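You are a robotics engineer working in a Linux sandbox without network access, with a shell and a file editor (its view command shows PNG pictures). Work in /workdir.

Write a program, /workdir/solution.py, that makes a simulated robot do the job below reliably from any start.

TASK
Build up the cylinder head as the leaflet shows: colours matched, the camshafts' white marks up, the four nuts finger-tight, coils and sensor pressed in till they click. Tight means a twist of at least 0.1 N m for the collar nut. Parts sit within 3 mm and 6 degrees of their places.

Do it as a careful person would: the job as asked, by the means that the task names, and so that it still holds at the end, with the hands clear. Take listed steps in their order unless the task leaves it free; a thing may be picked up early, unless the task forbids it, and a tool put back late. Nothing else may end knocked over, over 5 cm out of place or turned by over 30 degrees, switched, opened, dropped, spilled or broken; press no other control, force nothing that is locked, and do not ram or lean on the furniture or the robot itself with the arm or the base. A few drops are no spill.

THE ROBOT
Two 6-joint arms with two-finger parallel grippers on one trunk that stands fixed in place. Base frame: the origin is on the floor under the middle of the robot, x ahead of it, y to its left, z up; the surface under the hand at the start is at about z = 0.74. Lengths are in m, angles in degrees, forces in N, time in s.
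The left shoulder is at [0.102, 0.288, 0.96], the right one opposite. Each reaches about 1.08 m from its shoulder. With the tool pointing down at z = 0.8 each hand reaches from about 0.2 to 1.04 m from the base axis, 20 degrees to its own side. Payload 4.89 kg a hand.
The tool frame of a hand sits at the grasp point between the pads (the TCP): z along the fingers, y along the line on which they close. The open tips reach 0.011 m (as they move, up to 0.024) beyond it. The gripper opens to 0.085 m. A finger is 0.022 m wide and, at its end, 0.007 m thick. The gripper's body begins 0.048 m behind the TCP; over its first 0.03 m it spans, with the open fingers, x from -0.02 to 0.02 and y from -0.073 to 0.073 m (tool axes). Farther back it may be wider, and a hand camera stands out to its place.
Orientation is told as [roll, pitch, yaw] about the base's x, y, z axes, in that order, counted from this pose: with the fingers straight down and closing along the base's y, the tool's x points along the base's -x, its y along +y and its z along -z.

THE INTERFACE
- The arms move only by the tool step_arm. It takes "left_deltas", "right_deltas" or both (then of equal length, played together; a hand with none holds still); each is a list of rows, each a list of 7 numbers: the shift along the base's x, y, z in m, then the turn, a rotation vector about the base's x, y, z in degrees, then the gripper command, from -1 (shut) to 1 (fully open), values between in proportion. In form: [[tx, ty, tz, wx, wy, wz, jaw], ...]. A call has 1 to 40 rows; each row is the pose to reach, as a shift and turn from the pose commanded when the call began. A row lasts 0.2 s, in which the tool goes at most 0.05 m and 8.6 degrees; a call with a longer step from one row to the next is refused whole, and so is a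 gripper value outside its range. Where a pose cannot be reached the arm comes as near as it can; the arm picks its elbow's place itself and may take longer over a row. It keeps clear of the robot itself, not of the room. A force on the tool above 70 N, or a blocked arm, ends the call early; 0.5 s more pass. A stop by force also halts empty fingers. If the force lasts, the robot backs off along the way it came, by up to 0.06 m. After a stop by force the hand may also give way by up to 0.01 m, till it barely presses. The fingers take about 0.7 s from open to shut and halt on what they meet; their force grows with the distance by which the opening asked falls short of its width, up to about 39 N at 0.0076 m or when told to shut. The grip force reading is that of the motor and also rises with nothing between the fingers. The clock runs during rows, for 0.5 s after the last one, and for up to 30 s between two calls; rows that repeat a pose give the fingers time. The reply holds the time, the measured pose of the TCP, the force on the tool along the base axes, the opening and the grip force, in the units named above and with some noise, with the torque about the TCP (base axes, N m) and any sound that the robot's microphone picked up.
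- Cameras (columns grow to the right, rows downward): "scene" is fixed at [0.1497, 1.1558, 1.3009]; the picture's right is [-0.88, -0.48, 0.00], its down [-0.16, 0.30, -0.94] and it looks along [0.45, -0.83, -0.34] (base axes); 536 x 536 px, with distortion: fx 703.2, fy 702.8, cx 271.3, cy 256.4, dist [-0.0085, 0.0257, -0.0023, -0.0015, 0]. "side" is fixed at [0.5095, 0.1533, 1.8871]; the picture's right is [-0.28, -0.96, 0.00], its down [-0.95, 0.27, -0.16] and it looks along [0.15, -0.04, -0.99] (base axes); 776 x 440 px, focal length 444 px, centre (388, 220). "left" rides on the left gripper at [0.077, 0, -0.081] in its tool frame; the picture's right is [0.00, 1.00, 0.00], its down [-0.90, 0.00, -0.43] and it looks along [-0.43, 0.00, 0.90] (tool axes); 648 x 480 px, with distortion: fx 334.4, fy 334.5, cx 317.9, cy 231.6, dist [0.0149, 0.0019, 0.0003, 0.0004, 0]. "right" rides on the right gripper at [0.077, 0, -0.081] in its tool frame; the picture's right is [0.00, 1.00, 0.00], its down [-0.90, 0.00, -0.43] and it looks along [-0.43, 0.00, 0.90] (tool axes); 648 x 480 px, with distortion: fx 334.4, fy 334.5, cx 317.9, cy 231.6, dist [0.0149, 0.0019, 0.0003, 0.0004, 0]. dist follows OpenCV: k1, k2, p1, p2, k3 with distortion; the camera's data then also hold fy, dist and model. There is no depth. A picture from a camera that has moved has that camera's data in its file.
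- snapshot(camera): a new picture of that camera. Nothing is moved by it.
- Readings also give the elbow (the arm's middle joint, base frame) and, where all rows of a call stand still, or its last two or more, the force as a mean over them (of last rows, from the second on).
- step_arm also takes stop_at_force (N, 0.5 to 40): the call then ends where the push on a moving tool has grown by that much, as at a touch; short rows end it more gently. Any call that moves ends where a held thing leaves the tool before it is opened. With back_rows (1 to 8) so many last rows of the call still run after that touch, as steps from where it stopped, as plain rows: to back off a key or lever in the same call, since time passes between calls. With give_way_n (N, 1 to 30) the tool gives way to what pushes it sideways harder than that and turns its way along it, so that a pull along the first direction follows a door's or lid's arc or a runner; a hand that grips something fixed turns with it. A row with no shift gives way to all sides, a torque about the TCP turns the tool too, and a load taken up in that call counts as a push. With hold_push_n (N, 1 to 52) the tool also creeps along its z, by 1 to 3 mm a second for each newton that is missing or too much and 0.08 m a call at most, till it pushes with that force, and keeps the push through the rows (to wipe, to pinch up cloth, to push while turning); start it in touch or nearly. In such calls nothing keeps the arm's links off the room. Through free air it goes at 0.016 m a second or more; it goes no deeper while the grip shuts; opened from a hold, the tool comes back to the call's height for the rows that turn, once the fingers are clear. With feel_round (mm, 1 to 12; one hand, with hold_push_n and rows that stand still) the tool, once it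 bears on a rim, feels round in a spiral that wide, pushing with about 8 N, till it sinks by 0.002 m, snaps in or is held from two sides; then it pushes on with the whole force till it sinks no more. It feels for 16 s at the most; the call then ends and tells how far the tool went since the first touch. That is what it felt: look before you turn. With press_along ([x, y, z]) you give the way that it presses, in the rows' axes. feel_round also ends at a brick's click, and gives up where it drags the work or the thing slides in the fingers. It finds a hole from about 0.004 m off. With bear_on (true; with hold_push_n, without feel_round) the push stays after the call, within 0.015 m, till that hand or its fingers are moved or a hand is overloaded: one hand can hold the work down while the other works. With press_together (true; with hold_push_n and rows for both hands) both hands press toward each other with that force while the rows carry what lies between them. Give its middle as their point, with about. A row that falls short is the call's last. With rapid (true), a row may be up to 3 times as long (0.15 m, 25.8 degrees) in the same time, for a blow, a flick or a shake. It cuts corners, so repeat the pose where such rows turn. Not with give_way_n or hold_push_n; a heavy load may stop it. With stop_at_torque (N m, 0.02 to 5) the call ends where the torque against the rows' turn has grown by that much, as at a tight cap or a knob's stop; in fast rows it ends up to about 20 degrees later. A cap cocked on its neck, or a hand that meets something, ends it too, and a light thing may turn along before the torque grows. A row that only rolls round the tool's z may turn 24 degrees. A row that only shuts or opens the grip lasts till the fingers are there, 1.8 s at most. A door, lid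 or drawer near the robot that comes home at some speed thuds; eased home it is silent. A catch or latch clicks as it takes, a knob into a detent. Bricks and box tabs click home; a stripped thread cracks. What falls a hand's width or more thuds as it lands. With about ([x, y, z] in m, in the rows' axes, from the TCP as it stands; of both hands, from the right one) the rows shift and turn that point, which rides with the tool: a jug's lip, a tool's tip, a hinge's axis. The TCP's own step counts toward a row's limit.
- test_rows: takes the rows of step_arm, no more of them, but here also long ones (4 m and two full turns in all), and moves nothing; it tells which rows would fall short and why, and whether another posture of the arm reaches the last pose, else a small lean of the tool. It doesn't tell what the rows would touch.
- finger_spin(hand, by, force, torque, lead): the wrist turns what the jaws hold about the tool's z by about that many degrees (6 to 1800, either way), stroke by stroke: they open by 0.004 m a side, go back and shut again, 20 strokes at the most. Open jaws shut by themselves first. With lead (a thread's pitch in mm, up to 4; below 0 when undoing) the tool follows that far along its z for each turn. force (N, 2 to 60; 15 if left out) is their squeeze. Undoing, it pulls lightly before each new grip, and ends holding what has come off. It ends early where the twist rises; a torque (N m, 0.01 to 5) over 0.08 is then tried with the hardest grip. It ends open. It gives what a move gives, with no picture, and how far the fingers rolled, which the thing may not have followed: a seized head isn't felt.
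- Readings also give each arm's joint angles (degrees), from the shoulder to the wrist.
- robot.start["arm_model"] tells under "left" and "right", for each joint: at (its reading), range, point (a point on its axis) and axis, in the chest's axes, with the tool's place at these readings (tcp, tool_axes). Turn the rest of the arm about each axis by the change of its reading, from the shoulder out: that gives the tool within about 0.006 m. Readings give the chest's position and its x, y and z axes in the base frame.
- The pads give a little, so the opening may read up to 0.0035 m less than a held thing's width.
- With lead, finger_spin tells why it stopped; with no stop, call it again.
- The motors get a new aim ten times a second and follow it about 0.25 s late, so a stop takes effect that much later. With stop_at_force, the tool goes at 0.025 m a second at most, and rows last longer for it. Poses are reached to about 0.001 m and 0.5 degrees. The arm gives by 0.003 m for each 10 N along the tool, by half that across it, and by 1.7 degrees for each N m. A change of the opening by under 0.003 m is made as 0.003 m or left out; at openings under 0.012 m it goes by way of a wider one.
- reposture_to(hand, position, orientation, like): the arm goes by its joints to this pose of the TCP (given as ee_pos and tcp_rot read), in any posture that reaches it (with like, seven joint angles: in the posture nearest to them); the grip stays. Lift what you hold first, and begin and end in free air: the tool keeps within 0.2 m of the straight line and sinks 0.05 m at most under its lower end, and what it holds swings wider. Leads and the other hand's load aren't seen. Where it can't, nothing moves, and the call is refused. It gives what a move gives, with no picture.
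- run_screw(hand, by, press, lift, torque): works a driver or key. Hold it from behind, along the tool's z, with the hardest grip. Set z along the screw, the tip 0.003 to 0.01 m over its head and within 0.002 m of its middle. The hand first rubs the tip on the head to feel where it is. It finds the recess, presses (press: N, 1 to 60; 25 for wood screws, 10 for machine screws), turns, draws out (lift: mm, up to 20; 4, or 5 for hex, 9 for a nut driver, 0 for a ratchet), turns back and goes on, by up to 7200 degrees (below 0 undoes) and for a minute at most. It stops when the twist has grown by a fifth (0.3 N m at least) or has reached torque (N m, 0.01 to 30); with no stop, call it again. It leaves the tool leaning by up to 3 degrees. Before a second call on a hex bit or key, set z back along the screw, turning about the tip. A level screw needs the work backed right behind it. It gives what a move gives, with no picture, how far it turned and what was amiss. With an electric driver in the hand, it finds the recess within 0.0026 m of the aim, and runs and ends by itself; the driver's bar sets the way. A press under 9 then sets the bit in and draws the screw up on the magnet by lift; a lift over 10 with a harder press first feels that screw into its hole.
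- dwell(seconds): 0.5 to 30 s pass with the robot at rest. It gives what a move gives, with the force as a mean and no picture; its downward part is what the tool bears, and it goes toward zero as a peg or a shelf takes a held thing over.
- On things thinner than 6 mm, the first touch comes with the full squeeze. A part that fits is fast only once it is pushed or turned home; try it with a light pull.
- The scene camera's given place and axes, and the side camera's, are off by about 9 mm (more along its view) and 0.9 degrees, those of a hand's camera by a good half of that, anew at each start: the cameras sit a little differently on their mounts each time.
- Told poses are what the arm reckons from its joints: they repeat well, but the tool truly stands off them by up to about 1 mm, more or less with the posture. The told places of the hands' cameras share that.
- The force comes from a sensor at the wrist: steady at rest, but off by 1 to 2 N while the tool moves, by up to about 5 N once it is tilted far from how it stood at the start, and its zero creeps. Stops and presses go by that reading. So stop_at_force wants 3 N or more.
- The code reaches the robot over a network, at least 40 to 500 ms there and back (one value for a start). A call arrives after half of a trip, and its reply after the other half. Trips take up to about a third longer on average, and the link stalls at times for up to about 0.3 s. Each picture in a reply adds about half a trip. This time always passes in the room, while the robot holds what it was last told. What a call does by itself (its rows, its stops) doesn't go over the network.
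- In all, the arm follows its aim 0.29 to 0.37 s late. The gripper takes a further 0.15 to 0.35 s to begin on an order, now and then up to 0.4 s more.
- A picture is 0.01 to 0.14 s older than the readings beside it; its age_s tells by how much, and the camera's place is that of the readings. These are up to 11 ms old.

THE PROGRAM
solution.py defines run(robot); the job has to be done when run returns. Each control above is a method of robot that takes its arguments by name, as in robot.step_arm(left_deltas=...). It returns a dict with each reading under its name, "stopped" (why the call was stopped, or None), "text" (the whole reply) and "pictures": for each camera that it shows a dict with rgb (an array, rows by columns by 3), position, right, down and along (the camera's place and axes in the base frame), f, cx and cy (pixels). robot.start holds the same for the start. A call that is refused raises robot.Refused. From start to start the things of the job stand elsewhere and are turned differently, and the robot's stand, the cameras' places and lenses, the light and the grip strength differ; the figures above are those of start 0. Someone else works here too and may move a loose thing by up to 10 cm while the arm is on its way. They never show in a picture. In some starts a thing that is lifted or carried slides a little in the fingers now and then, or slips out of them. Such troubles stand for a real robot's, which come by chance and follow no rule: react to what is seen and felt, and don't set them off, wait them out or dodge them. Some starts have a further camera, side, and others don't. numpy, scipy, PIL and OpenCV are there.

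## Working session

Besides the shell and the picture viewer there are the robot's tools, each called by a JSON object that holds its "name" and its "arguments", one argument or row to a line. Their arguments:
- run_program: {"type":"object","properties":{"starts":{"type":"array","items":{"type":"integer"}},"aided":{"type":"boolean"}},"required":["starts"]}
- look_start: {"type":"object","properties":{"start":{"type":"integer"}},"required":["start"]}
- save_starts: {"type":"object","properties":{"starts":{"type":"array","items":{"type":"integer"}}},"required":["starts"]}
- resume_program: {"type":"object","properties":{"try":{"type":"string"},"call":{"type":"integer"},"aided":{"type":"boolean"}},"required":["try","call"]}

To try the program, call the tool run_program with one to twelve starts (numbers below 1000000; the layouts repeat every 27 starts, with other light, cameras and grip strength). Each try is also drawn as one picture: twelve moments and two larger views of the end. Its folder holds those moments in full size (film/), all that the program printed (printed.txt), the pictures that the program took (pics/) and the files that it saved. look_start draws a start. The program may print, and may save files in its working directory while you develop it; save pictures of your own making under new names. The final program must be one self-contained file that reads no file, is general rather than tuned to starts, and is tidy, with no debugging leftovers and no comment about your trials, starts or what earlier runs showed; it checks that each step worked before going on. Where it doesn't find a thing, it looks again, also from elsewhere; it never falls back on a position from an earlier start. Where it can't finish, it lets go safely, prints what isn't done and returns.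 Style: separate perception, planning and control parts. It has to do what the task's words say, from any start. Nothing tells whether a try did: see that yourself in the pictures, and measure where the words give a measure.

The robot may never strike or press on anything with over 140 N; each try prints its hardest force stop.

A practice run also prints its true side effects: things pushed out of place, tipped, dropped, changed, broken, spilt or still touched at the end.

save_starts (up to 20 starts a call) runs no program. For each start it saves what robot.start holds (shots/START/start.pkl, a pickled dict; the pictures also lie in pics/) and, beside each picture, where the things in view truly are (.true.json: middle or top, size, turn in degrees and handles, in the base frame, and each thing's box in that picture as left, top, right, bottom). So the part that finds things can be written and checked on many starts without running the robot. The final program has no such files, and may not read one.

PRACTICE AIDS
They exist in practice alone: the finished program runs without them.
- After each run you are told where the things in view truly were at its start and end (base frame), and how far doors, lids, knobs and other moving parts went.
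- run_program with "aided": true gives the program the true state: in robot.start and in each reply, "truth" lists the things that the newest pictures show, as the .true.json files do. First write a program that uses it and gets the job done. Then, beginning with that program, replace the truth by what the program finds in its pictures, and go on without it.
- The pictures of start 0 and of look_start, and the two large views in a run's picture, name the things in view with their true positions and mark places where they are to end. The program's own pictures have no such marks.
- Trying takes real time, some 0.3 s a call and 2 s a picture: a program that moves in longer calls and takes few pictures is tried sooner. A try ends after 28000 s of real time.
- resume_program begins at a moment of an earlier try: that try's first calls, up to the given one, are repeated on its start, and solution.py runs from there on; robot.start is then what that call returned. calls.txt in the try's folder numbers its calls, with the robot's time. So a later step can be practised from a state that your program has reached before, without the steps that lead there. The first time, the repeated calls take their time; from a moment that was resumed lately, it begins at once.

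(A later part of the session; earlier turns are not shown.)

```bash
cd /workdir; cat src/70_lookout.py src/54_views.py src/53_carrying.py
```

```text
# ======================================================================================
# CONTROL: getting to know the bench
# ======================================================================================

HEAD_SEARCH = [(0.72, -0.05), (0.55, -0.42), (0.55, 0.42), (0.45, -0.1), (0.9, -0.35), (0.9, 0.35), (0.25, -0.6), (0.25, 0.6)]
OPENINGS = np.array([0.0, 0.018, 0.036, 0.054, 0.07, FINGER_OPEN])
CALIBRATION_VIEWS = [(-150, 15), (-90, 42), (-30, 20), (25, 45), (85, 15), (145, 35)]


class Lookout:
    """Moves the arms, one at a time, and keeps the scene up to date."""

    def __init__(self, robot):
        self.robot = robot
        self.all_arms = [Arm(robot, side) for side in ("left", "right")]
        self.arms, self.active, self.scene = list(self.all_arms), None, None
        self.finds = np.full((1, 3), np.inf)
        self.unknown = [box((-2000, 2000), (-2000, 2000), (0, BENCH_LEVEL / MM + 275))]

    def obstacles(self, arm, *without):
        """What an arm has to keep clear of once it is its turn."""
        others = [solid for other in self.all_arms if other is not arm
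                  for solid in other.solids(other.parking if other is self.active else other.pose)]
        return others + self.unknown + (self.scene.obstacles(*without) if self.scene else [])

    def set_fingers(self, arm, opening):
        """Opens or shuts the empty fingers, after rising as far as it takes to give them room."""
        if abs(opening - arm.opening) > 3 * MM:
            column, obstacles = arm.planner.column(arm.aim, arm.aim[2, 3] + 0.08), self.obstacles(arm)
            passed = OPENINGS[(OPENINGS > min(opening, arm.opening) - 0.01) & (OPENINGS < max(opening, arm.opening) + 0.01)]
            room = np.min([arm.planner.clearance(column, hand_body(width), obstacles, 2 * MM) for width in passed], axis=0)
            arm.follow(column[1:np.argmax(room) + 1])
            arm.grip(opening)

    def travel(self, arm, target, *without, opening=None, hold=1, way=None):
        self.use(arm)
        if opening is not None:
            self.set_fingers(arm, opening)
        if way is None:
            way = arm.planner.way(arm.aim, target, arm.body(), self.obstacles(arm, *without))
        if way is None:
            arm.barred.append(target)
            arm.rise(0.03)
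            raise Trouble("no free way")
        stopped = arm.follow(way, opening, hold)
        if stopped or apart(arm.pose, target)[0] > 4 * MM:
            arm.barred.append(target)
            raise Trouble(f"the {arm.side} arm did not get to its pose ({stopped})")

    def park(self, arm):
        self.active = arm
        self.travel(arm, arm.parking, hold=0)
        self.active = None

    def use(self, arm):
        if self.active not in (arm, None):
            self.park(self.active)
        self.active = arm

    def view_of(self, target, distances, arms=None, **wishes):
        """A picture of the target by the arm that sees it best, or None if none can."""
        for _ in range(3):
            options = []
            for arm in arms or self.arms:
                found = best_view(arm, target, distances, self.obstacles(arm), **wishes)
                if found:
                    far = np.linalg.norm(target - arm.kinematics.shoulder)
                    options.append((found[1] + 3 * far + 0.5 * (arm is not self.active), found[0], arm))
            if not options:
                break
            _, T, arm = min(options, key=lambda option: option[0])
            with suppress(Trouble):
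                self.travel(arm, T, opening=FINGER_OPEN)
                return arm.look()
        return None

    def find_the_head(self):
        views = []
        for x, y in HEAD_SEARCH:
            views += filter(None, [self.view_of(np.array([x, y, BENCH_LEVEL]), (0.5, 0.46, 0.42), slant=5)])
            fit = views and find_head(views[-1], BENCH_LEVEL + DECK_HEIGHT * MM)
            if fit:
                self.scene = Scene(fit.pose)
                return views
        raise Trouble("the cylinder head was not found")

    def scan(self, views, times, distances=(0.42, 0.46, 0.5)):
        """Adds views until they show each place in the zone this many times."""
        points = zone_points(self.scene.head, 30) + 0.01 * EZ
        local = place(inverse(self.scene.head), points) / MM
        points = points[(np.abs(local[:, 0]) < 500) & (local[:, 1] > -240) & (local[:, 1] < 370)]
        solids = self.scene.solids()
        points = points[np.min([solid.distance(points) for solid in solids], axis=0) > 8 * MM]
        if self.scene.bench is not None:
            points = points[self.scene.to_edge(points) > -0.02]
        distance, hopeless = np.linalg.norm(points[:, None] - points, axis=-1), np.zeros(len(points), bool)
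        for _ in range(14):
            shown = sum(view.shows(points, solids, 20) & (angle_between(view.eye - points, EZ) < 42) for view in views)
            wanted = (shown < times) & ~hopeless
            gains = wanted * (np.exp(-(distance / 0.14) ** 2) @ wanted)
            if gains.max() < 3:
                break
            handy = np.linalg.norm(points - (self.active or self.arms[0]).pose[:3, 3], axis=1)
            best = np.argmax(gains * np.exp(-handy / 0.4))
            hopeless |= distance[best] < 0.05
            views += filter(None, [self.view_of(points[best], distances, slant=5, avoid=[view.eye for view in views if times > 1])])
        return views

    def calibrate_cameras(self):
        """Finds each camera's true place on its hand, and the head's exact pose."""
        heads = {}
        for arm in sorted(self.all_arms, key=lambda arm: arm is not self.active):
            views, found = [], None
            for shift in (0, 25):
                for wrist, slant in CALIBRATION_VIEWS:
                    view = self.view_of(self.scene.head[:3, 3], (0.21, 0.25, 0.3), [arm], slant=slant, wrist=wrist + shift)
                    views += filter(None, [view])
                found = calibrate(views, arm.mount, self.scene.head)
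                if found:
                    arm.mount, heads[arm] = found
                    arm.gains = white_balance([arm.corrected(view) for view in views], heads[arm])
                    break
        if not heads:
            raise Trouble("the cameras could not be calibrated")
        self.arms, poses = list(heads), np.array(list(heads.values()))
        self.scene.head = pose(poses[:, :3, 3].mean(0), Rotation.from_matrix(poses[:, :3, :3]).mean().as_matrix())
        for arm in self.arms:
            arm.shift_by(self.scene.head[:3, 3] - heads[arm][:3, 3])

    def survey(self):
        for arm in self.all_arms:
            self.park(arm)
        views = self.scan(self.find_the_head(), 1)
        self.unknown = moved([box((-2000, 2000), (-2000, 2000), (-500, 55)), box((-2000, 2000), (190, 2000), (-500, 210))], self.scene.head)
        self.calibrate_cameras()
        views = [view.arm.corrected(view) for view in views if view.arm in self.arms]
        self.scene.search(views)
        for times in (2, 3):
            if any(self.scene.missing(kind) for kind in PARTS + [LEAFLET, BLOCK, CRADLE]):
                self.scene.search(self.scan(views, times))
        if not self.scene.missing(LEAFLET):
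            self.unknown = []

    def look_round(self, target, distances, slants, before=(), **wishes):
        """Pictures of the target at these slants, each from another side than those before."""
        views = []
        for slant in slants:
            avoid = [view.eye for view in (*before, *views)]
            views += filter(None, [self.view_of(target, distances, slant=slant, avoid=avoid, **wishes)])
        return views

    def look_for(self, kind, near):
        """Searches for a lost part, first round where it last was, then farther off, then everywhere.

        A doubtful find counts only after a wider search, and only at the very end if it has counted before.
        """
        scene, views, found = self.scene, [], []
        near = near * [1, 1, 0] + min(near[2], scene.level + 0.045) * EZ
        ring = near + turn(EZ, np.arange(0, 360, 72)) @ [0.17, 0, 0]
        everywhere = zone_points(scene.head, 220) + 0.03 * EZ
        for stage, centres in enumerate(([near], ring, everywhere, everywhere)):
            if stage == 0:
                views += self.look_round(near, (0.27, 0.31, 0.35), (8, 32, 32))
            elif stage == 1:
                views += self.look_round(near, (0.42, 0.46, 0.38), (8, 28, 28), views)
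            else:
                self.scan(views, stage)
            for wooden in scene.loose(CRADLE) + scene.loose(BLOCK):
                scene.refresh(wooden, views)
            scene.forget_gone(views)
            for thing in scene.fallen(kind, views, [centre for centre in centres if scene.to_edge(centre) > -0.1])[:2]:
                if not any(map(is_sure, found)) and self.bears_out(thing, views):
                    found.append(thing)
            for thing in best_first(found):
                if is_sure(thing) or stage == 3 or (stage > 0 and np.linalg.norm(self.finds - thing.middle, axis=1).min() > 0.012):
                    log('FOUND', thing.kind.name, thing.middle * 1000, thing.pose[2, :3], round(thing.quality, 2), 'stage', stage)  #dev
                    self.finds = np.vstack([self.finds, thing.middle])
                    scene.add(thing, views)
                    return scene.search(views)
        raise Trouble(f"a {kind.name} can't be found", 8)

    def bears_out(self, thing, views):
        """Whether new pictures from close by show a candidate too. Takes its pose anew from them."""
        log('CANDIDATE', thing.kind.name, thing.middle * 1000, thing.pose[2, :3], round(thing.quality, 2))  #dev
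        if thing.quality < 0.36:
            return False
        self.scene.things.append(thing)
        try:
            close = self.look_round(thing.middle, close_range(thing.kind), (15, 38), views[-3:])
        finally:
            self.scene.things.remove(thing)
        views += close
        if not close or not self.scene.track(thing, close, sway=3.0):
            return False
        best = likeliest(thing.kind, [refit(thing.kind, T, views, self.scene.solids(), 2 * MM, 3.0)
                                      for T in (thing.pose, *thing.kind.mistakable(thing.pose))])
        thing.pose, thing.quality = best.pose, (thing.quality + best.quality) / 2
        return self.scene.bears(thing)


def is_sure(thing):
    return thing.quality > 1.4 * thing.kind.plausible


def close_range(kind):
    """The distances from which a part is best looked at."""
    return (0.23, 0.27, 0.32) if kind.radius > 0.07 else (0.19, 0.23, 0.28, 0.33)


def orientations(leans, spin_step=20):
    """Tool orientations with each of these leans, in eight directions, and with spins all round."""
    vectors = [lean * turn(EZ, way) @ EX for lean in leans for way in range(0, 360, 45 if lean else 360)]
    spins = np.arange(-180.0, 180.0, spin_step)
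    return tool_rotation(np.repeat(vectors, len(spins), axis=0), np.tile(spins, len(vectors)))


VIEW_TURNS = orientations((0, 14, 28, 42))
VIEW_AIM = unit([0.0, -0.12, 1.0])


def best_view(arm, target, distances, obstacles, slant=10.0, wrist=None, avoid=()):
    """The tool pose from which the arm's camera best sees the target, and its cost; or None.

    slant is the wanted angle of the view from the vertical, wrist the wanted angle of the last
    joint, and avoid lists camera places that the view should differ from.
    """
    turns = np.tile(VIEW_TURNS, (len(distances), 1, 1))
    distance = np.repeat(distances, len(VIEW_TURNS))
    sight = turns @ arm.mount[:3, :3] @ VIEW_AIM
    eyes = target - sight * distance[:, None]
    poses = pose(eyes - turns @ arm.mount[:3, 3], turns)
    wrists = arm.kinematics.solve(poses)[0][:, 5]
    wanted = arm.wrist if wrist is None else wrist
    cost = (np.abs(angle_between(sight, -EZ) - slant) / 10 + angle_between(turns[:, :, 2], -EZ) / 40
            + np.abs(wrists - wanted) / (120 if wrist is None else 15) + np.abs(distance - distances[0]) / 0.04)
    for eye in avoid:
        cost += np.maximum(30 - angle_between(sight, target - eye), 0) / 4
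    cost += 2.0 * arm.misgivings(poses, 0.05)
    order = np.argsort(cost)
    order = order[arm.planner.reaches(poses[order], 15 * MM)]
    body = hand_body(FINGER_OPEN)
    for batch in np.array_split(order, len(order) // 40 + 1):
        for i in batch[arm.planner.clearance(poses[batch], body, obstacles, 0.02) > 0.012] if len(batch) else ():
            if not hidden(eyes[i], (target - 0.02 * sight[i])[None], [s for s in obstacles if s.distance(target) > 0]).any():
                return poses[i], cost[i]
    return None


def carrying_turns(A, B, long_way):
    """Tool orientations from A's to B's that turn the load about the vertical and tip it no more than needed."""
    tip = swing(A[:3, :3] @ B[2, :3], EZ)
    yaw = heading(B[:3, :3] @ A[:3, :3].T @ tip.T @ EX)
    yaw -= 360.0 * np.sign(yaw) * long_way
    shares = np.linspace(0, 1, int(np.hypot(yaw, np.linalg.norm(turn_vector(tip))) / 10) + 2)
    return turn(EZ, shares * yaw) @ Rotation.from_rotvec(np.outer(shares, turn_vector(tip)), degrees=True).as_matrix() @ A[:3, :3]


def cheapest_path(heights, risks, wrists, first, last, step):
    """The cheapest path between two nodes of a lattice of orientations and places, as indices; or None."""
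    nodes = np.arange(heights.size).reshape(heights.shape)
    edges = []
    for turning, x, y in product((0, 1), (-1, 0, 1), (-1, 0, 1)):
        a = nodes[:len(nodes) - turning, 1:-1, 1:-1].ravel()
        b = a + (turning * nodes.shape[1] + x) * nodes.shape[2] + y
        length = step * np.linalg.norm([turning, x, y]) + np.abs(heights.take(a) - heights.take(b)) + 1e-6
        cost = length * (risks.take(a) + risks.take(b))
        edges.append(np.array([cost, a, b])[:, np.isfinite(cost) & (np.abs(wrists.take(a) - wrists.take(b)) < 60)])
    cost, a, b = np.concatenate(edges, axis=1)
    graph = csr_matrix((cost, (a.astype(int), b.astype(int))), shape=(nodes.size,) * 2)
    _, before = dijkstra(graph, indices=nodes[first], return_predecessors=True)
    path = [nodes[last]]
    while before[path[-1]] >= 0:
        path.append(before[path[-1]])
    return np.unravel_index(path[::-1], nodes.shape) if len(path) > 1 else None


def low_way(arm, A, B, thing, hold, scene, obstacles):
    """A way to carry a part from tool pose A to B close over the bench, so that it can't fall far; or None."""
    step, gap, body = 10 * MM, 10 * MM, arm.body()
    middle = place(inverse(hold), thing.kind.middle)
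    shape, load = body.points.reshape(-1, 3) - middle, place(inverse(hold), thing.kind.skin) - middle
    ends = np.array([place(A, middle), place(B, middle)])
    low, high = ends.min(0) - 0.16, ends.max(0) + 0.16
    places = np.stack(np.meshgrid(*(np.arange(low[i], high[i], step) for i in (0, 1)), [0.0], indexing="ij"), -1)[:, :, 0]
    first, last = (tuple(np.round((end - low)[:2] / step).astype(int)) for end in ends)
    relief = Relief(scene.obstacles(thing), low - 0.15, high + 0.15, step / 2, gap)
    ground = Relief(scene.obstacles(thing), low, high, step / 2).under(places)
    clutter = 4.0 * (maximum_filter(ground, 3) > scene.level + 3 * MM)
    brink = 1 + np.exp(np.clip(0.09 - scene.to_edge(places), -1, 0.12) / 0.03)
    for long_way in (False, True):
        turns = carrying_turns(A, B, long_way)
        heights = np.array([relief.bearing(places, shape @ R.T) for R in turns]) + MM
        falls = heights + (turns[:, 2] @ load.T).min(1)[:, None, None] - minimum_filter(ground, 3)
        poses = pose(places + heights[..., None] * EZ - (turns @ middle)[:, None, None], turns[:, None, None])
        usable = arm.planner.reaches(poses, 2 * MM, 1.0)
        usable[0][first] = usable[-1][last] = True
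        risks = np.where(usable, 1 + clutter + brink * np.maximum(falls, 0.0) / 0.015, np.inf)
        path = cheapest_path(heights, risks, arm.kinematics.solve(poses)[0][..., 5], (0, *first), (-1, *last), step)
        if path is not None:
            points = uniform_filter1d(places[path[1:]], 3, axis=0, mode="nearest")
            points[[0, -1]] = ends
            points[:, 2] = maximum_filter(heights[path], 3)
            points[[0, -1], 2] = np.maximum(points[[0, -1], 2], ends[:, 2])
            stops = np.concatenate([A[None], pose(points - turns[path[0]] @ middle, turns[path[0]]), B[None]])
            way = arm.planner.drawn_in(in_rows(stops, 0.016, 7.0), MM)
            if arm.planner.keeps_clear(np.concatenate([A[None], way]), body, obstacles, 0.0):
                return way
    return None


def in_rows(stops, step, turn_step):
    """A way through these poses, the first left out, in even rows of at most this length and turn."""
    sizes = [max(np.divide(apart(a, b), (step, turn_step))) + 1e-6 for a, b in zip(stops, stops[1:])]
    marks = np.r_[0, np.cumsum(sizes)]
    rows = np.interp(np.linspace(0, marks[-1], int(marks[-1]) + 2)[1:], marks, np.arange(len(stops)))
    return np.array([between(stops[i], stops[i + 1], row - i) for row in rows for i in [min(int(row), len(stops) - 2)]])
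```

```bash
cd /workdir; cat src/38_scene.py
```

```text
# ======================================================================================
# PERCEPTION: keeping track of the scene
# ======================================================================================

class Scene:
    """What is known of the bench: the head's pose and all things."""

    def __init__(self, head):
        self.head, self.things, self.bench = head, [], None

    @property
    def level(self):
        return self.head[2, 3] - DECK_HEIGHT * MM

    def solids(self, *without):
        return moved(HEAD.solids, self.head) + solids_of(thing for thing in self.things if thing not in without)

    def obstacles(self, *without):
        """The solids, the bench, and walls round the zone, since nothing is known of what lies beyond."""
        (left, right), (_, back), height = ZONE[0], ZONE[1], (-400, 215)
        bounds = [box((-2000, 2000), (-2000, 2000), (-400, -DECK_HEIGHT)), box((-2000, 2000), (back, 2000), height),
                  box((-2000, left), (-200, back), height), box((right, 2000), (-200, back), height)]
        return moved(bounds, self.head) + self.solids(*without)

    def loose(self, kind):
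        return [thing for thing in self.things if thing.kind is kind and thing.seat is None]

    def missing(self, kind):
        return kind.count - sum(thing.kind is kind for thing in self.things)

    def search(self, views):
        """Adds the missing things that the views show lying on the bench."""
        survey = Survey(views, self.head, self.things)
        for thing in survey.complete()[len(self.things):]:
            self.add(thing, views)
        if self.bench is None:
            self.bench = survey.bench()

    def add(self, thing, views):
        if thing.kind in PARTS:
            thing.pose = refit_lengthwise(thing.kind, thing.pose, views, self.solids(), 3 * MM).pose
        if thing.kind in CAMSHAFTS.values():
            thing.pose = with_marks(thing.kind, thing.pose, views, self.solids())
        self.things.append(thing)
        for seat in SEATS:
            if seat.kind is thing.kind and not self.part_in(seat) and seat.holds(inverse(self.head) @ thing.pose):
                thing.seat = seat

    def part_in(self, seat):
        return next((thing for thing in self.things if thing.seat is seat), None)

    def fallen(self, kind, views, centres):
        """The likeliest candidates for a missing part, lying in any way round these points."""
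        survey = Survey(views, self.head, self.things)
        starts = [thing.pose for thing in survey.tinted_parts() + survey.left_overs() if thing.kind is kind and thing.quality > 0.4]
        starts += [self.head @ T for seat in SEATS if not self.part_in(seat) for T in seat.pockets(kind)]
        found = [thing for near in centres
                 for thing in Dragnet(survey, near, lambda places: self.to_edge(places) > -0.02).candidates(kind, starts)]
        return best_first(found)

    def track(self, thing, views, slack=4 * MM, sway=None):
        """Fits a thing anew. Tells whether it is still about where it was."""
        others = self.solids(thing)
        fit = refit_lengthwise(thing.kind, thing.pose, views, others, slack, sway)
        log('      track', thing.kind.name, len(views), round(fit.quality, 2), fit.count, fit.x)  #dev
        if fit.support < 12 or fit.quality < thing.kind.plausible:
            return False
        thing.pose, thing.quality = fit.pose, fit.quality
        if thing.kind in CAMSHAFTS.values():
            thing.pose = with_marks(thing.kind, thing.pose, views, others)
        return True

    def refresh(self, thing, views):
        """Takes anew the pose of a wooden thing that may have been nudged or pushed aside, if the views show it well."""
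        views = [view for view in views if view.shows(place(thing.pose, thing.kind.skin)).mean() > 0.5]
        if not views:
            return
        fit = refit(thing.kind, thing.pose, views, self.solids(thing), 5 * MM)
        if fit.quality > 0.6:
            thing.pose = fit.pose
            return
        survey = Survey(views, self.head, [other for other in self.things if other is not thing])
        places = thing.pose[:3, 3] + grid(range(-104, 105, 8), range(-104, 105, 8), [0]) * MM
        found = survey.sweep(thing.kind, places, heading(thing.pose[:3, 0]) + np.arange(-45.0, 46.0, 5.0))
        log('      refresh', thing.kind.name, len(views), round(fit.quality, 2), round(survey.rated(thing.kind, thing.pose).quality, 2), [(round(t.quality, 2), np.round(np.multiply(apart(t.pose, thing.pose), (1000, 1)))) for t in found[:1]])  #dev
        if found and found[0].quality > max(0.25, 1.5 * survey.rated(thing.kind, thing.pose).quality):
            thing.pose = found[0].pose

    def bears(self, thing):
        """Whether a thing rests on the bench or on something else, and neither floats nor lies sunk."""
        skin = place(thing.pose, thing.kind.skin)
        height = skin[:, 2].min() - self.level
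        return height > -4 * MM and min(height, *(solid.distance(skin).min() for solid in self.solids(thing))) < 5 * MM

    def forget_gone(self, views):
        """Forgets the loose things in whose places the views show the bare bench, and gives them."""
        gone = []
        for thing in [thing for thing in self.things if thing.seat is None and thing.kind is not LEAFLET]:
            others, skin = self.solids(thing), place(thing.pose, thing.kind.skin[::3])
            seeing = [view for view in views if view.shows(skin, others, 10).mean() > 0.7]
            shown = [view.tints["bench"][view.covered(thing.solids, -2 * MM)] for view in seeing]
            if shown and np.concatenate(shown + [[0]]).mean() > 0.6 and refit(thing.kind, thing.pose, seeing, others).quality < 0.3:
                gone.append(thing)
        self.things = [thing for thing in self.things if thing not in gone]
        return gone

    def sits(self, thing, views):
        """Whether the views show a part in its seat, and the right way up. Takes a camshaft's roll anew."""
        kind, others = thing.kind, self.solids(thing)
        if kind in CAMSHAFTS.values():
            thing.pose = with_marks(kind, thing.pose, views, others)
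            if any(other.kind is BRIDGE and other.seat for other in self.things):
                return True
        fit, *wrong = (Fit(views, kind, free_moves(T, kind.middle), (1.5, 1.5, 1.0, 2, 2, 1), (4, 3, 2), others)
                       for T in (thing.pose, *kind.mistakable(thing.pose)))
        log('      sits', thing.seat.name, len(views), round(fit.quality, 2), fit.count, round(fit.merit), [round(w.merit) for w in wrong], fit.x)  #dev
        if fit.quality < 0.35 or max(other.merit for other in wrong) > 1.2 * fit.merit + 3:
            return False
        return thing.seat.holds(inverse(self.head) @ fit.pose)

    def head_in(self, view, others):
        """The head's pose as this view has it, which also takes out the arm's own errors."""
        fit = Fit([view], HEAD, free_moves(self.head, np.zeros(3)), (2, 2, 0.5, 0.15, 0.15, 0.3), (4, 3, 2), others)
        return fit.pose if fit.support > 50 and fit.quality > 0.4 else self.head

    def to_edge(self, points):
        """How far inside the bench's outline these points lie."""
        corners = self.bench[:, 0]
        inwards = unit(np.roll(corners, -1, axis=0) - corners)[:, ::-1] * [-1, 1]
        return dot(points[..., None, :2] - corners, inwards).min(-1)

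    def free_spots(self, margin):
        """Points on the bench that lie at least this far from its edges and from everything on it."""
        points = zone_points(self.head, 20)
        points = points[self.to_edge(points) > margin]
        room = np.min([solid.distance(points + 0.01 * EZ) for solid in self.solids()], axis=0)
        return points[room > margin]


def with_marks(kind, T, views, others):
    """A camshaft's pose, rolled about its axis to where its white marks show, or else the noses of its lobes."""
    rolls = np.arange(-180.0, 180.0, 3.0)
    poses = T @ pose(R=turn(EZ, rolls))
    along = grid([9.6], [0], range(-10, 11, 4)) * MM
    scores, counts = np.zeros(len(rolls)), np.zeros(len(rolls))
    for view in views:
        points = place(poses, along)
        shown = view.shows(points, others) & (dot(unit(view.eye - points), poses[:, None, :3, 0]) > 0.3)
        colours = view.sample(view.project(points))
        scores += np.sum(shown * colours.min(-1) / (colours.max(-1) + 10), axis=1)
        counts += shown.sum(1)
    whiteness = np.where(counts > 2, scores / np.maximum(counts, 1), 0.0)
    whiteness = np.mean([np.roll(whiteness, shift) for shift in range(-3, 4)], axis=0)
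    if whiteness.max() < 0.62:
        matches = [[Match(view, kind.noses, rolled, 2, others) for view in views] for rolled in poses]
        merits = [sum(match.agreement(rolled) - 0.35 * len(match.points) for match in row) for rolled, row in zip(poses, matches)]
        merits = uniform_filter1d(np.array(merits) - 1.5 * counts + 3.0 * (np.abs(rolls) < 8), 5, mode="wrap")
        return poses[np.argmax(merits)] if counts.any() else T
    start, marks = poses[np.argmax(whiteness)], Model(kind.solids, kind.marks)
    return Fit(views, marks, lambda x: start @ pose(R=turn(EZ, x[0])), (10,), (3, 2), others).pose


def held_pose(kind, hold, view):
    """The tool's pose in the frame of the part that it holds, fitted from about hold; None if the part doesn't show."""
    sag = turn(EY, np.degrees(np.arctan2(-view.tool[2, 0], -view.tool[2, 2])))
    pads = pose((fingertip(0.025) - 6 * MM) * EZ, sag)

    def fitted(spread, start=0.0):
        return Fit([view], kind, lambda x: view.tool @ pads @ small_move(x) @ inverse(pads) @ inverse(hold),
                   spread, (6, 4, 3, 2), start=start)

    fit = fitted((0.7, 0.3, 0.7, 0.4, 1.5, 0.4))
    slid = max((fitted((0.8, 0.4, 3.0, 1.0, 5.0, 1.0), np.array([across, 0, down, 0, angle, 0]))
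                for across, down, angle in product((-4, 0, 4), (-3, 0, 3, 6, 10), (-10, 0, 10))), key=lambda fit: fit.merit)
    log('in hand', fit.x, 'q', round(fit.quality, 2), fit.count, round(fit.merit), 'wide', slid.x, round(slid.quality, 2), slid.count, round(slid.merit))  #dev
    if slid.merit > 1.4 * fit.merit + 3:
        log('SLID', slid.x)  #dev
        fit = slid
    return inverse(fit.pose) @ view.tool if fit.quality > 0.33 else None
```

```bash
cd /workdir; python3 dev/sum.py -v 021_start147 | cut -c1-220 | tail -70
```

```text
===== 021_start147 layout 12
 <42> found all head [765 -25 805] [array([-0.22, 0.37, -0.28]), array([0.22, -0.37, 0.28])]
 #blue tappet 4: <93> == 4 left cost 2.2 final False lean 24 24 to [0. 0. 1.]
 #red tappet 1: <133> SLIP <133> TROUBLE the left arm did not get to its pose (stopped in row 12 (left hand): the held thing left the tool; the commanded pose is n <133> DROPPED [896 16 783] <143> CANDIDATE [899 9.26 751
 #nut 1: <324> spun 2155 twist 2352
 #nut 2: <345> spun 2155 twist 2067
 #nut 3: <363> spun 2180 twist 2451
 #nut 4: <376> SLIP <376> TROUBLE the left arm did not get to its pose (stopped in row 15 (left hand): the held thing left the tool; the commanded pose is n <376> DROPPED nut [699 -113 874] <385> CANDIDATE nut [674 -112 
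 #sensor: <680> SLIP <680> TROUBLE the left arm did not get to its pose (stopped in row 19 (left hand): the held thing left the tool; the commanded pose is n <680> DROPPED [653 -145 773] <690> CANDIDATE [652 -158 752] [-
 #coil 1: <744> == 1 right cost 1.9 final False lean 15 3 to [-1. -0. 0.06]
 #coil 2: <792> == 2 right cost 2.0 final False lean 15 3 to [-1. -0. 0.06] <798> ODD: no low way <799> SLIP <799> TROUBLE the right arm did not get to its pose (stopped in row 34 (right hand): the held thing left the to
```

```bash
cd /workdir; cat dev/harness.py | head -120; cat dev/common.py; cat build.sh
```

```text
# ---- development harness ----
import pickle as _pk, time as _tm, traceback as _tb, os as _os
np.set_printoptions(precision=2, suppress=True, linewidth=220)
_LOG = open('log.txt', 'w'); _REC = []; _T0 = _tm.time(); _NOW = [0.0, 0]
def log(*a): print(f'[{_NOW[1]:3d} {_NOW[0]:6.1f}]', *a, file=_LOG, flush=True)
class _Robot:
    def __init__(s, r): s._r = r; s.start = r.start; s.Refused = r.Refused; s.truth = r.start.get('truth'); s.last = r.start
    def __getattr__(s, name):
        f = getattr(s._r, name)
        def call(**kw):
            if _tm.time() - _T0 > float(globals().get('_CAP') or 2400): raise SystemExit('time cap')
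            try: rep = f(**kw)
            except s.Refused as e:
                _NOW[1] += 1; log('    . REFUSED', name, e); raise
            _NOW[1] += 1; _NOW[0] = rep.get('time_s', _NOW[0]); s.last = rep; s.truth = rep.get('truth') or s.truth
            if name not in ('snapshot', 'test_rows'):
                h = kw.get('hand') or ('left' if 'left_deltas' in kw else 'right' if 'right_deltas' in kw else (_JOB[0].active or _JOB[0].arms[0]).side)
                extra = [l for l in rep['text'].split('\n') if l and not l.startswith(('time_s', 'left_', 'right_', 'chest', 'left joints', 'right joints'))]
                rows = kw.get(h + '_deltas')
                log('    .', name.replace('step_arm', ''), h[0], len(rows) if rows else '', {k: (np.round(v, 2).tolist()) for k, v in kw.items() if 'deltas' not in k and k != 'hand'} or '', (np.array(rep[h + '_ee_pos']) * 1000).round(1), np.array(rep[h + '_tcp_rot']), 'F', np.array(rep[h + '_force']), 'T', np.array(rep[h + '_ft_torque']), 'w', round(rep[h + '_grip_width'] * 1000, 1), rep[h + '_finger_force'], ' | '.join(extra))
            return rep
        return call
_look = Arm.look
def _look2(self):
    v = _look(self); v.index = len(_REC); j = _JOB[0]
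    _REC.append(dict(side=self.side, tool=self.pose, opening=self.opening, mount=self.mount, gains=self.gains, call=_NOW[1], head=j.scene and j.scene.head, hold=j.hold if j.held else None, held=j.held and j.held.kind.name,
                     things=[(t.kind.name, t.pose, t.seat and t.seat.name) for t in j.scene.things if t is not j.held] if j.scene else [], truth=j.robot.truth))
    _pk.dump(_REC, open('rec.pkl', 'wb')); log('    . look', self.side, v.index)
    return v
Arm.look = _look2
_ROLLED = []; _JOB = [None]; _init = Job.__init__; _fill = Job.fill; _survey = Job.survey
_KINDS = {k.name: k for k in PARTS + [LEAFLET, BLOCK, CRADLE]}
def _init2(self, robot): _JOB[0] = self; _init(self, robot)
def _save(j, name):
    _pk.dump(dict(call=_NOW[1], start=j.robot.start, head=j.scene.head, bench=j.scene.bench, active=j.active and j.active.side, used=[a.side for a in j.arms],
                  things=[(t.kind.name, t.pose, t.seat and t.seat.name) for t in j.scene.things],
                  arms={a.side: dict(mount=a.mount, gains=a.gains, offset=a.offset, asked=a.asked, pose=a.pose, aim=a.aim, opening=a.opening) for a in j.all_arms}), open(f'state_{name}.pkl', 'wb'))
def _fill2(self, seat):
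    if self.is_done(seat): return
    _save(self, seat.name.replace(' ', '')); log('#### STATE before', seat.name, 'call', _NOW[1], 'real', round(_tm.time() - _T0))
    if seat.name == globals().get('_STOP'): raise SystemExit('stop')
    if globals().get('_ROLL') and seat.name in ('red camshaft', 'bridge 2', 'nut 4') and seat.name not in _ROLLED:
        _fill(self, seat); _ROLLED.append(seat.name); rng = np.random.default_rng(_NOW[1])
        cam = [t for t in self.scene.things if t.kind in CAMSHAFTS.values()][rng.integers(2)]; T = cam.pose
        for _ in range(rng.integers(1, 3)):
            angle = rng.choice([-1, 1]) * rng.uniform(8, 35) if _ == 0 else angle; cam.pose = T @ pose(R=turn(EZ, angle)); log('FORCED ROLL', cam.kind.name, round(angle))
            try: self.true_up(cam)
            except Trouble as t: log('TROUBLE in forced roll', t)
        cam.pose = T; return
    if not globals().get('_DROPS'): return _fill(self, seat)
    _LEFT[0] = 1
    try: _fill(self, seat)
    except Trouble as t: log('GAVE UP', t)
def _survey2(self):
    if not globals().get('_RESUME'):
        _survey(self); log('found', {k: k2.count - self.scene.missing(k2) for k, k2 in _KINDS.items() if self.scene.missing(k2)} or 'all', 'head', self.scene.head[:3, 3] * 1000, [a.offset * 1000 for a in self.arms]); return
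    st = _STATE; seats = {s.name: s for s in SEATS}; _NOW[1] = st['call']
    self.scene = Scene(st['head']); self.scene.bench = st['bench']; self.unknown = []
    for k, T, s in st['things']:
        self.scene.things.append(Thing(_KINDS[k], T)); self.scene.things[-1].seat = seats.get(s); self.scene.things[-1].finished = bool(s)
    for a in self.all_arms:
        a.__dict__.update(st['arms'][a.side]); a.aim = st['arms'][a.side].get('aim', a.pose)
        if a.side == st['active']: self.active = a
    self.arms = [a for a in self.all_arms if a.side in st['used']]
_spin = Job.screw_down; _SPUN = [0]; _LEFT = [0]; _RNG = [None]
def _spin2(self, thing):
    _SPUN[0] += 1
    if _SPUN[0] <= int(globals().get('_SPINS') or 4): return _spin(self, thing)
    self.active.spin(150); log('spin skipped'); self.active.grip(0.021); self.active.rise(0.045); thing.finished = True
_travel = Job.travel
def _travel2(self, arm, target, *without, opening=None, hold=1, way=None):
    if way is not None and _LEFT[0] and len(way) > 8:
        _RNG[0] = _RNG[0] or np.random.default_rng(int(self.robot.start['pictures']['left']['rgb'].sum()) + _NOW[1])
        high = (way[:, 2, 3] - way[0, 2, 3] > 0.02) * 4.0 + 1; high[:3] = 0; i = _RNG[0].choice(len(way), p=high / high.sum())
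        if _RNG[0].random() < float(_DROPS) and any(k in self.held.kind.name for k in (globals().get('_ONLY') or '').split(',')) and (self.held.kind.name not in ('blue tappet', 'red tappet') or _RNG[0].random() < 0.5):
            _LEFT[0] = 0; arm.follow(way[:max(i - 3, 1)]); arm.follow(way[max(i - 3, 1):i + 1], arm.opening + 0.007); arm.rise(0.03); arm.grip(0.0)
            log('FORCED DROP', self.held.kind.name, 'at height', round((place(way[i] @ inverse(self.hold), self.held.kind.skin)[:, 2].min() - self.scene.level) * 1000)); raise Trouble('forced')
        _LEFT[0] = 0
    return _travel(self, arm, target, *without, opening=opening, hold=hold, way=way)
Job.travel = _travel2
Job.screw_down = _spin2
Job.__init__, Job.fill, Job.survey = _init2, _fill2, _survey2
_run = run
def run(robot):
    global _STATE
    r = _Robot(robot)
    if globals().get('_RESUME'): _STATE = _pk.load(open(_RESUME, 'rb')); r.start = _STATE['start']
    try: _run(r)
    except BaseException:
        log(_tb.format_exc()); print(_tb.format_exc().strip().split(chr(10))[-1])
    log('real time', round(_tm.time() - _T0), 'cpu', round(_tm.process_time()))
import pickle,glob,sys,os,time,json
exec(''.join(open(f).read() for f in sorted(glob.glob('/workdir/src/*.py'))))
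log=(lambda *a:print("   ",*a)) if os.environ.get("LOG") else lambda *a:None
np.set_printoptions(precision=2,suppress=True,linewidth=200)
def sheet(ims,cols,out):
    h=max(i.shape[0] for i in ims); w=max(i.shape[1] for i in ims)
    ims=[cv2.copyMakeBorder(np.ascontiguousarray(i),0,h-i.shape[0],0,w-i.shape[1],cv2.BORDER_CONSTANT) for i in ims]
    while len(ims)%cols: ims.append(np.zeros_like(ims[0]))
    cv2.imwrite(out,np.vstack([np.hstack(ims[i:i+cols]) for i in range(0,len(ims),cols)])[...,::-1])
def ortho(view,T,xr,yr,res=0.25,grid=10,gain=1.0):
    xs=np.arange(xr[0],xr[1]+1e-6,res); ys=np.arange(yr[1],yr[0]-1e-6,-res)
    P=np.stack(list(np.meshgrid(xs,ys))+[np.zeros((len(ys),len(xs)))],-1)*MM
    px=view.project(place(T,P)).astype(np.float32)
    im=np.clip(cv2.remap(view.raw,px,None,cv2.INTER_CUBIC)*gain,0,255).astype(np.uint8)
    if grid:
        o=im.copy()
        for x in np.arange(np.ceil(xr[0]/grid)*grid,xr[1],grid):
            u=int(round((x-xr[0])/res)); cv2.line(o,(u,0),(u,im.shape[0]),(255,255,0),1); cv2.putText(im,f'{x:.0f}',(u+2,10),0,0.35,(0,255,255))
        for y in np.arange(np.ceil(yr[0]/grid)*grid,yr[1],grid):
            v=int(round((yr[1]-y)/res)); cv2.line(o,(0,v),(im.shape[1],v),(255,255,0),1); cv2.putText(im,f'{y:.0f}',(2,v-2),0,0.35,(0,255,255))
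        im=cv2.addWeighted(im,0.7,o,0.3,0)
    return im
def overlay(view,items,sc=3,pad=15,crop=True,others=(),gain=1.0):
    im=cv2.resize(np.clip(view.raw*gain,0,255).astype(np.uint8),None,fx=sc,fy=sc,interpolation=cv2.INTER_CUBIC); allp=[]
    for model,T in items:
        m=Match(view,model,T,2,others); px=view.project(place(T,m.points)); e=m.errors(T); allp.append(px)
        for p,ee,w in zip(px,e,m.weights):
            cv2.circle(im,tuple(np.round(((p+0.5)*sc-0.5)*16).astype(int)),16,(0,255,0) if abs(ee)<0.8 and w>0.3 else (255,0,255),-1,cv2.LINE_AA,4)
    if crop and len(np.vstack(allp)):
        a=np.vstack(allp); lo=np.maximum(a.min(0)-pad,0).astype(int)*sc; hi=(a.max(0)+pad).astype(int)*sc
        im=im[lo[1]:hi[1],lo[0]:hi[0]]
    return im
def fit_dims(views,builder,dims,pose_of,spread,dspread=3.0,reaches=(5,4,3,2,2),others=(),fixed=()):
    names=[k for k in dims if k not in fixed]; dims=dict(dims); x=np.zeros(len(spread)); n=len(x); tot=np.zeros(len(names))
    for reach in reaches:
        M=builder(**dims); T=pose_of(x); data=[]
        for v in views:
            eye=place(inverse(T),v.eye); P=outline_points(M.outlines,eye)[0]
            m=Match(v,M,T,reach,others)
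            if not len(m.points): continue
            idx=np.array([np.argmin(np.linalg.norm(P-q,axis=1)) for q in m.points]); J=[]
            for k in names:
                for eps in(1e-4,-1e-4):
                    Q=outline_points(builder(**{**dims,k:dims[k]+eps}).outlines,eye)[0]
                    if len(Q)==len(P): break
                J.append((Q-P)[idx]/eps if len(Q)==len(P) else 0*P[idx])
            data.append((m,np.array(J)))
        def res(y):
            T=pose_of(y[:n])
            return np.concatenate([dot(m.view.project(place(T,m.points+np.tensordot(y[n:],J,1)))-m.edges,m.normals) for m,J in data])
        y,sd=robust_solve(res,np.concatenate([m.weights for m,J in data]),np.r_[spread,[dspread]*len(names)],np.r_[x,np.zeros(len(names))],0.45*reach)
        x=y[:n]
        for k,dv in zip(names,y[n:]): dims[k]+=dv
    print({k:round(float(v),2) for k,v in dims.items()},'x',x,'px',np.median(np.abs(res(y))).round(2))
    return dims,pose_of(x)
def load0(pattern,run='runs/004_start0'):
    c=pickle.load(open('dev/cal1.pkl','rb')); out=[]
    fing=[box((-12,12),(s*42,s*60),(-60,12)) for s in(-1,1)]
    for f in sorted(glob.glob(f'{run}/{pattern}.pkl')):
        p=pickle.load(open(f,'rb')); F=c['frames'].get(f,camera_frame(p)@c['corr'][p['cam']])
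        if f in c['frames']: F=c['H']['left']@inverse(c['H'][p['cam']])@F
        out.append(View(p,F,screens=moved(fing,pose(p['p'],p['R'])))); out[-1].pic=p
    return out,shifted(c['H']['left'],[0,0,0.0005])
def sweep(views,T,xr,yr,zs):
    o=[]
    for z in zs:
        ims=[]
        for v in views:
            g=cv2.cvtColor(ortho(v,T@pose([0,0,z*MM]),xr,yr,0.5,0),cv2.COLOR_RGB2GRAY).astype(np.float32)
            g=np.log(g+10); m=np.hypot(cv2.Sobel(g,-1,1,0),cv2.Sobel(g,-1,0,1)); ims.append(np.minimum(m,0.8))
        o.append(np.mean(np.mean(ims,0)**3))
    return zs[int(np.argmax(o))],np.array(o)
def run_views(run,cal=None,idx=None):
    rec=pickle.load(open(f'{run}/rec.pkl','rb')); files=[f for f in sorted(glob.glob(f'{run}/pics/*.png'),key=lambda f:int(os.path.basename(f).split('_')[0])) if '/000_' not in f]; out=[]
    for i,(r,f) in enumerate(zip(rec,files)):
        if idx is not None and i not in idx: continue
        p=json.load(open(f[:-4]+'.json')); p['rgb']=cv2.imread(f)[...,::-1].copy()
        mount,gains=(cal[r['side']][0],cal[r['side']][2]) if cal and r['side'] in cal else (r['mount'],r['gains'])
        t,l,_=hand_solids(r['opening']); v=View(p,r['tool']@mount,gains,moved(t+l,r['tool'])); v.tool=r['tool']; v.side=r['side']; v.index=i; v.rec=r; out.append(v)
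    return out
def truth(n):
    d={}
    for f in glob.glob(f'/workdir/shots/{n}/pics/*.true.json'):
        for t in json.load(open(f))['things']: d[(t['name'],tuple(t['centre']))]=t
    return list(d.values())
def surveys():
    for run in sorted(glob.glob('runs/00[56]_*'),key=lambda r:int(r.split('start')[1])):
        cal=pickle.load(open(f'{run}/cal.pkl','rb')); n=int(run.split('start')[1])
        H=list(cal.values())[-1][1].copy(); H[:3,3]=np.mean([c[1][:3,3] for c in cal.values()],0)
        yield n,run_views(run,cal),H
def draw(view,things,sc=1):
    im=cv2.resize(view.raw,None,fx=sc,fy=sc,interpolation=cv2.INTER_CUBIC)
    for t in things:
        for s in t.solids:
            P=s.corners()
            if ((P-view.eye)@view.frame[:3,2]).min()<0.03: continue
            cv2.polylines(im,[cv2.convexHull(np.int32(np.round(((view.project(P)+0.5)*sc-0.5)*16)))],True,(255,255,0),1,cv2.LINE_AA,4)
    return im
KINDS={k.name:k for k in PARTS+[LEAFLET,BLOCK,CRADLE]}
class FakeRobot:
    def __init__(s,n): s.start=pickle.load(open(f'/workdir/shots/{n}/start.pkl','rb'))
def world(n):
    H,things,bench=pickle.load(open('dev/worlds.pkl','rb'))[n]; sc=Scene(H); sc.bench=bench; sc.things=[Thing(KINDS[k],T) for k,T in things]
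    r=FakeRobot(n); return sc,[Arm(r,s) for s in('left','right')]
def state(f):
    st=pickle.load(open(f,'rb')); sc=Scene(st['head']); sc.bench=st['bench']; seats={s.name:s for s in SEATS}
    for k,T,s in st['things']: sc.things.append(Thing(KINDS[k],T)); sc.things[-1].seat=seats.get(s)
    class R: start=st['start']
    arms=[Arm(R,s) for s in('left','right')]
    for a in arms: a.__dict__.update(st['arms'][a.side])
    return sc,arms
TRUE_NAMES={'blue tappet':'blue-dot tappet','red tappet':'red-dot tappet','blue camshaft':'blue-band camshaft','red camshaft':'red-band camshaft','bridge':'bearing bridge','nut':'collar nut'}
def true_near(rec,name,p):
    c=[t for t in rec['truth'] or [] if t['name']==TRUE_NAMES.get(name)]
    return min(c,key=lambda t:np.linalg.norm(np.array(t['centre'])-p)) if c else None
def recs(run): return pickle.load(open(f'{run}/rec.pkl','rb'))
def survey_views(run):
    """scan views, calibration views, later views of a run's survey, with the final calibration; and the head"""
    st=pickle.load(open(f'{run}/state_bluetappet1.pkl','rb')); R=recs(run); k=sum(r['call']<=st['call'] for r in R)
    V=run_views(run,{s:(a['mount'],None,a['gains']) for s,a in st['arms'].items()},range(k)); H=st['head']
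    near=[i for i,v in enumerate(V) if np.linalg.norm(v.eye-H[:3,3])<0.32]
    for v in V[:near[-1]+1]:
        v.frame=shifted(v.frame,st['arms'][v.side]['offset'])
    return V[:near[0]],V[near[0]:near[-1]+1],V[near[-1]+1:],H
def survey_runs(): return sorted((os.path.dirname(f) for f in glob.glob('runs/*/state_bluetappet1.pkl')),key=lambda r:(r[5:8],int(r.split('start')[1])))
#!/bin/bash
# usage: build.sh [STOP seat] [RESUME state file] [extra file]
cd /workdir; cat src/*.py $3 dev/harness.py > solution.py
echo "_STOP = '$1'; _RESUME = '$2'; _SPINS = '$SPINS'; _DROPS = '$DROPS'; _CAP = '$CAP'; _ROLL = '$ROLL'; _ONLY = '$ONLY'" >> solution.py
python3 -c "import ast;ast.parse(open('solution.py').read())"
[ -n "$2" ] && python3 -c "import pickle;print('call',pickle.load(open('$2','rb'))['call'])"; true
```

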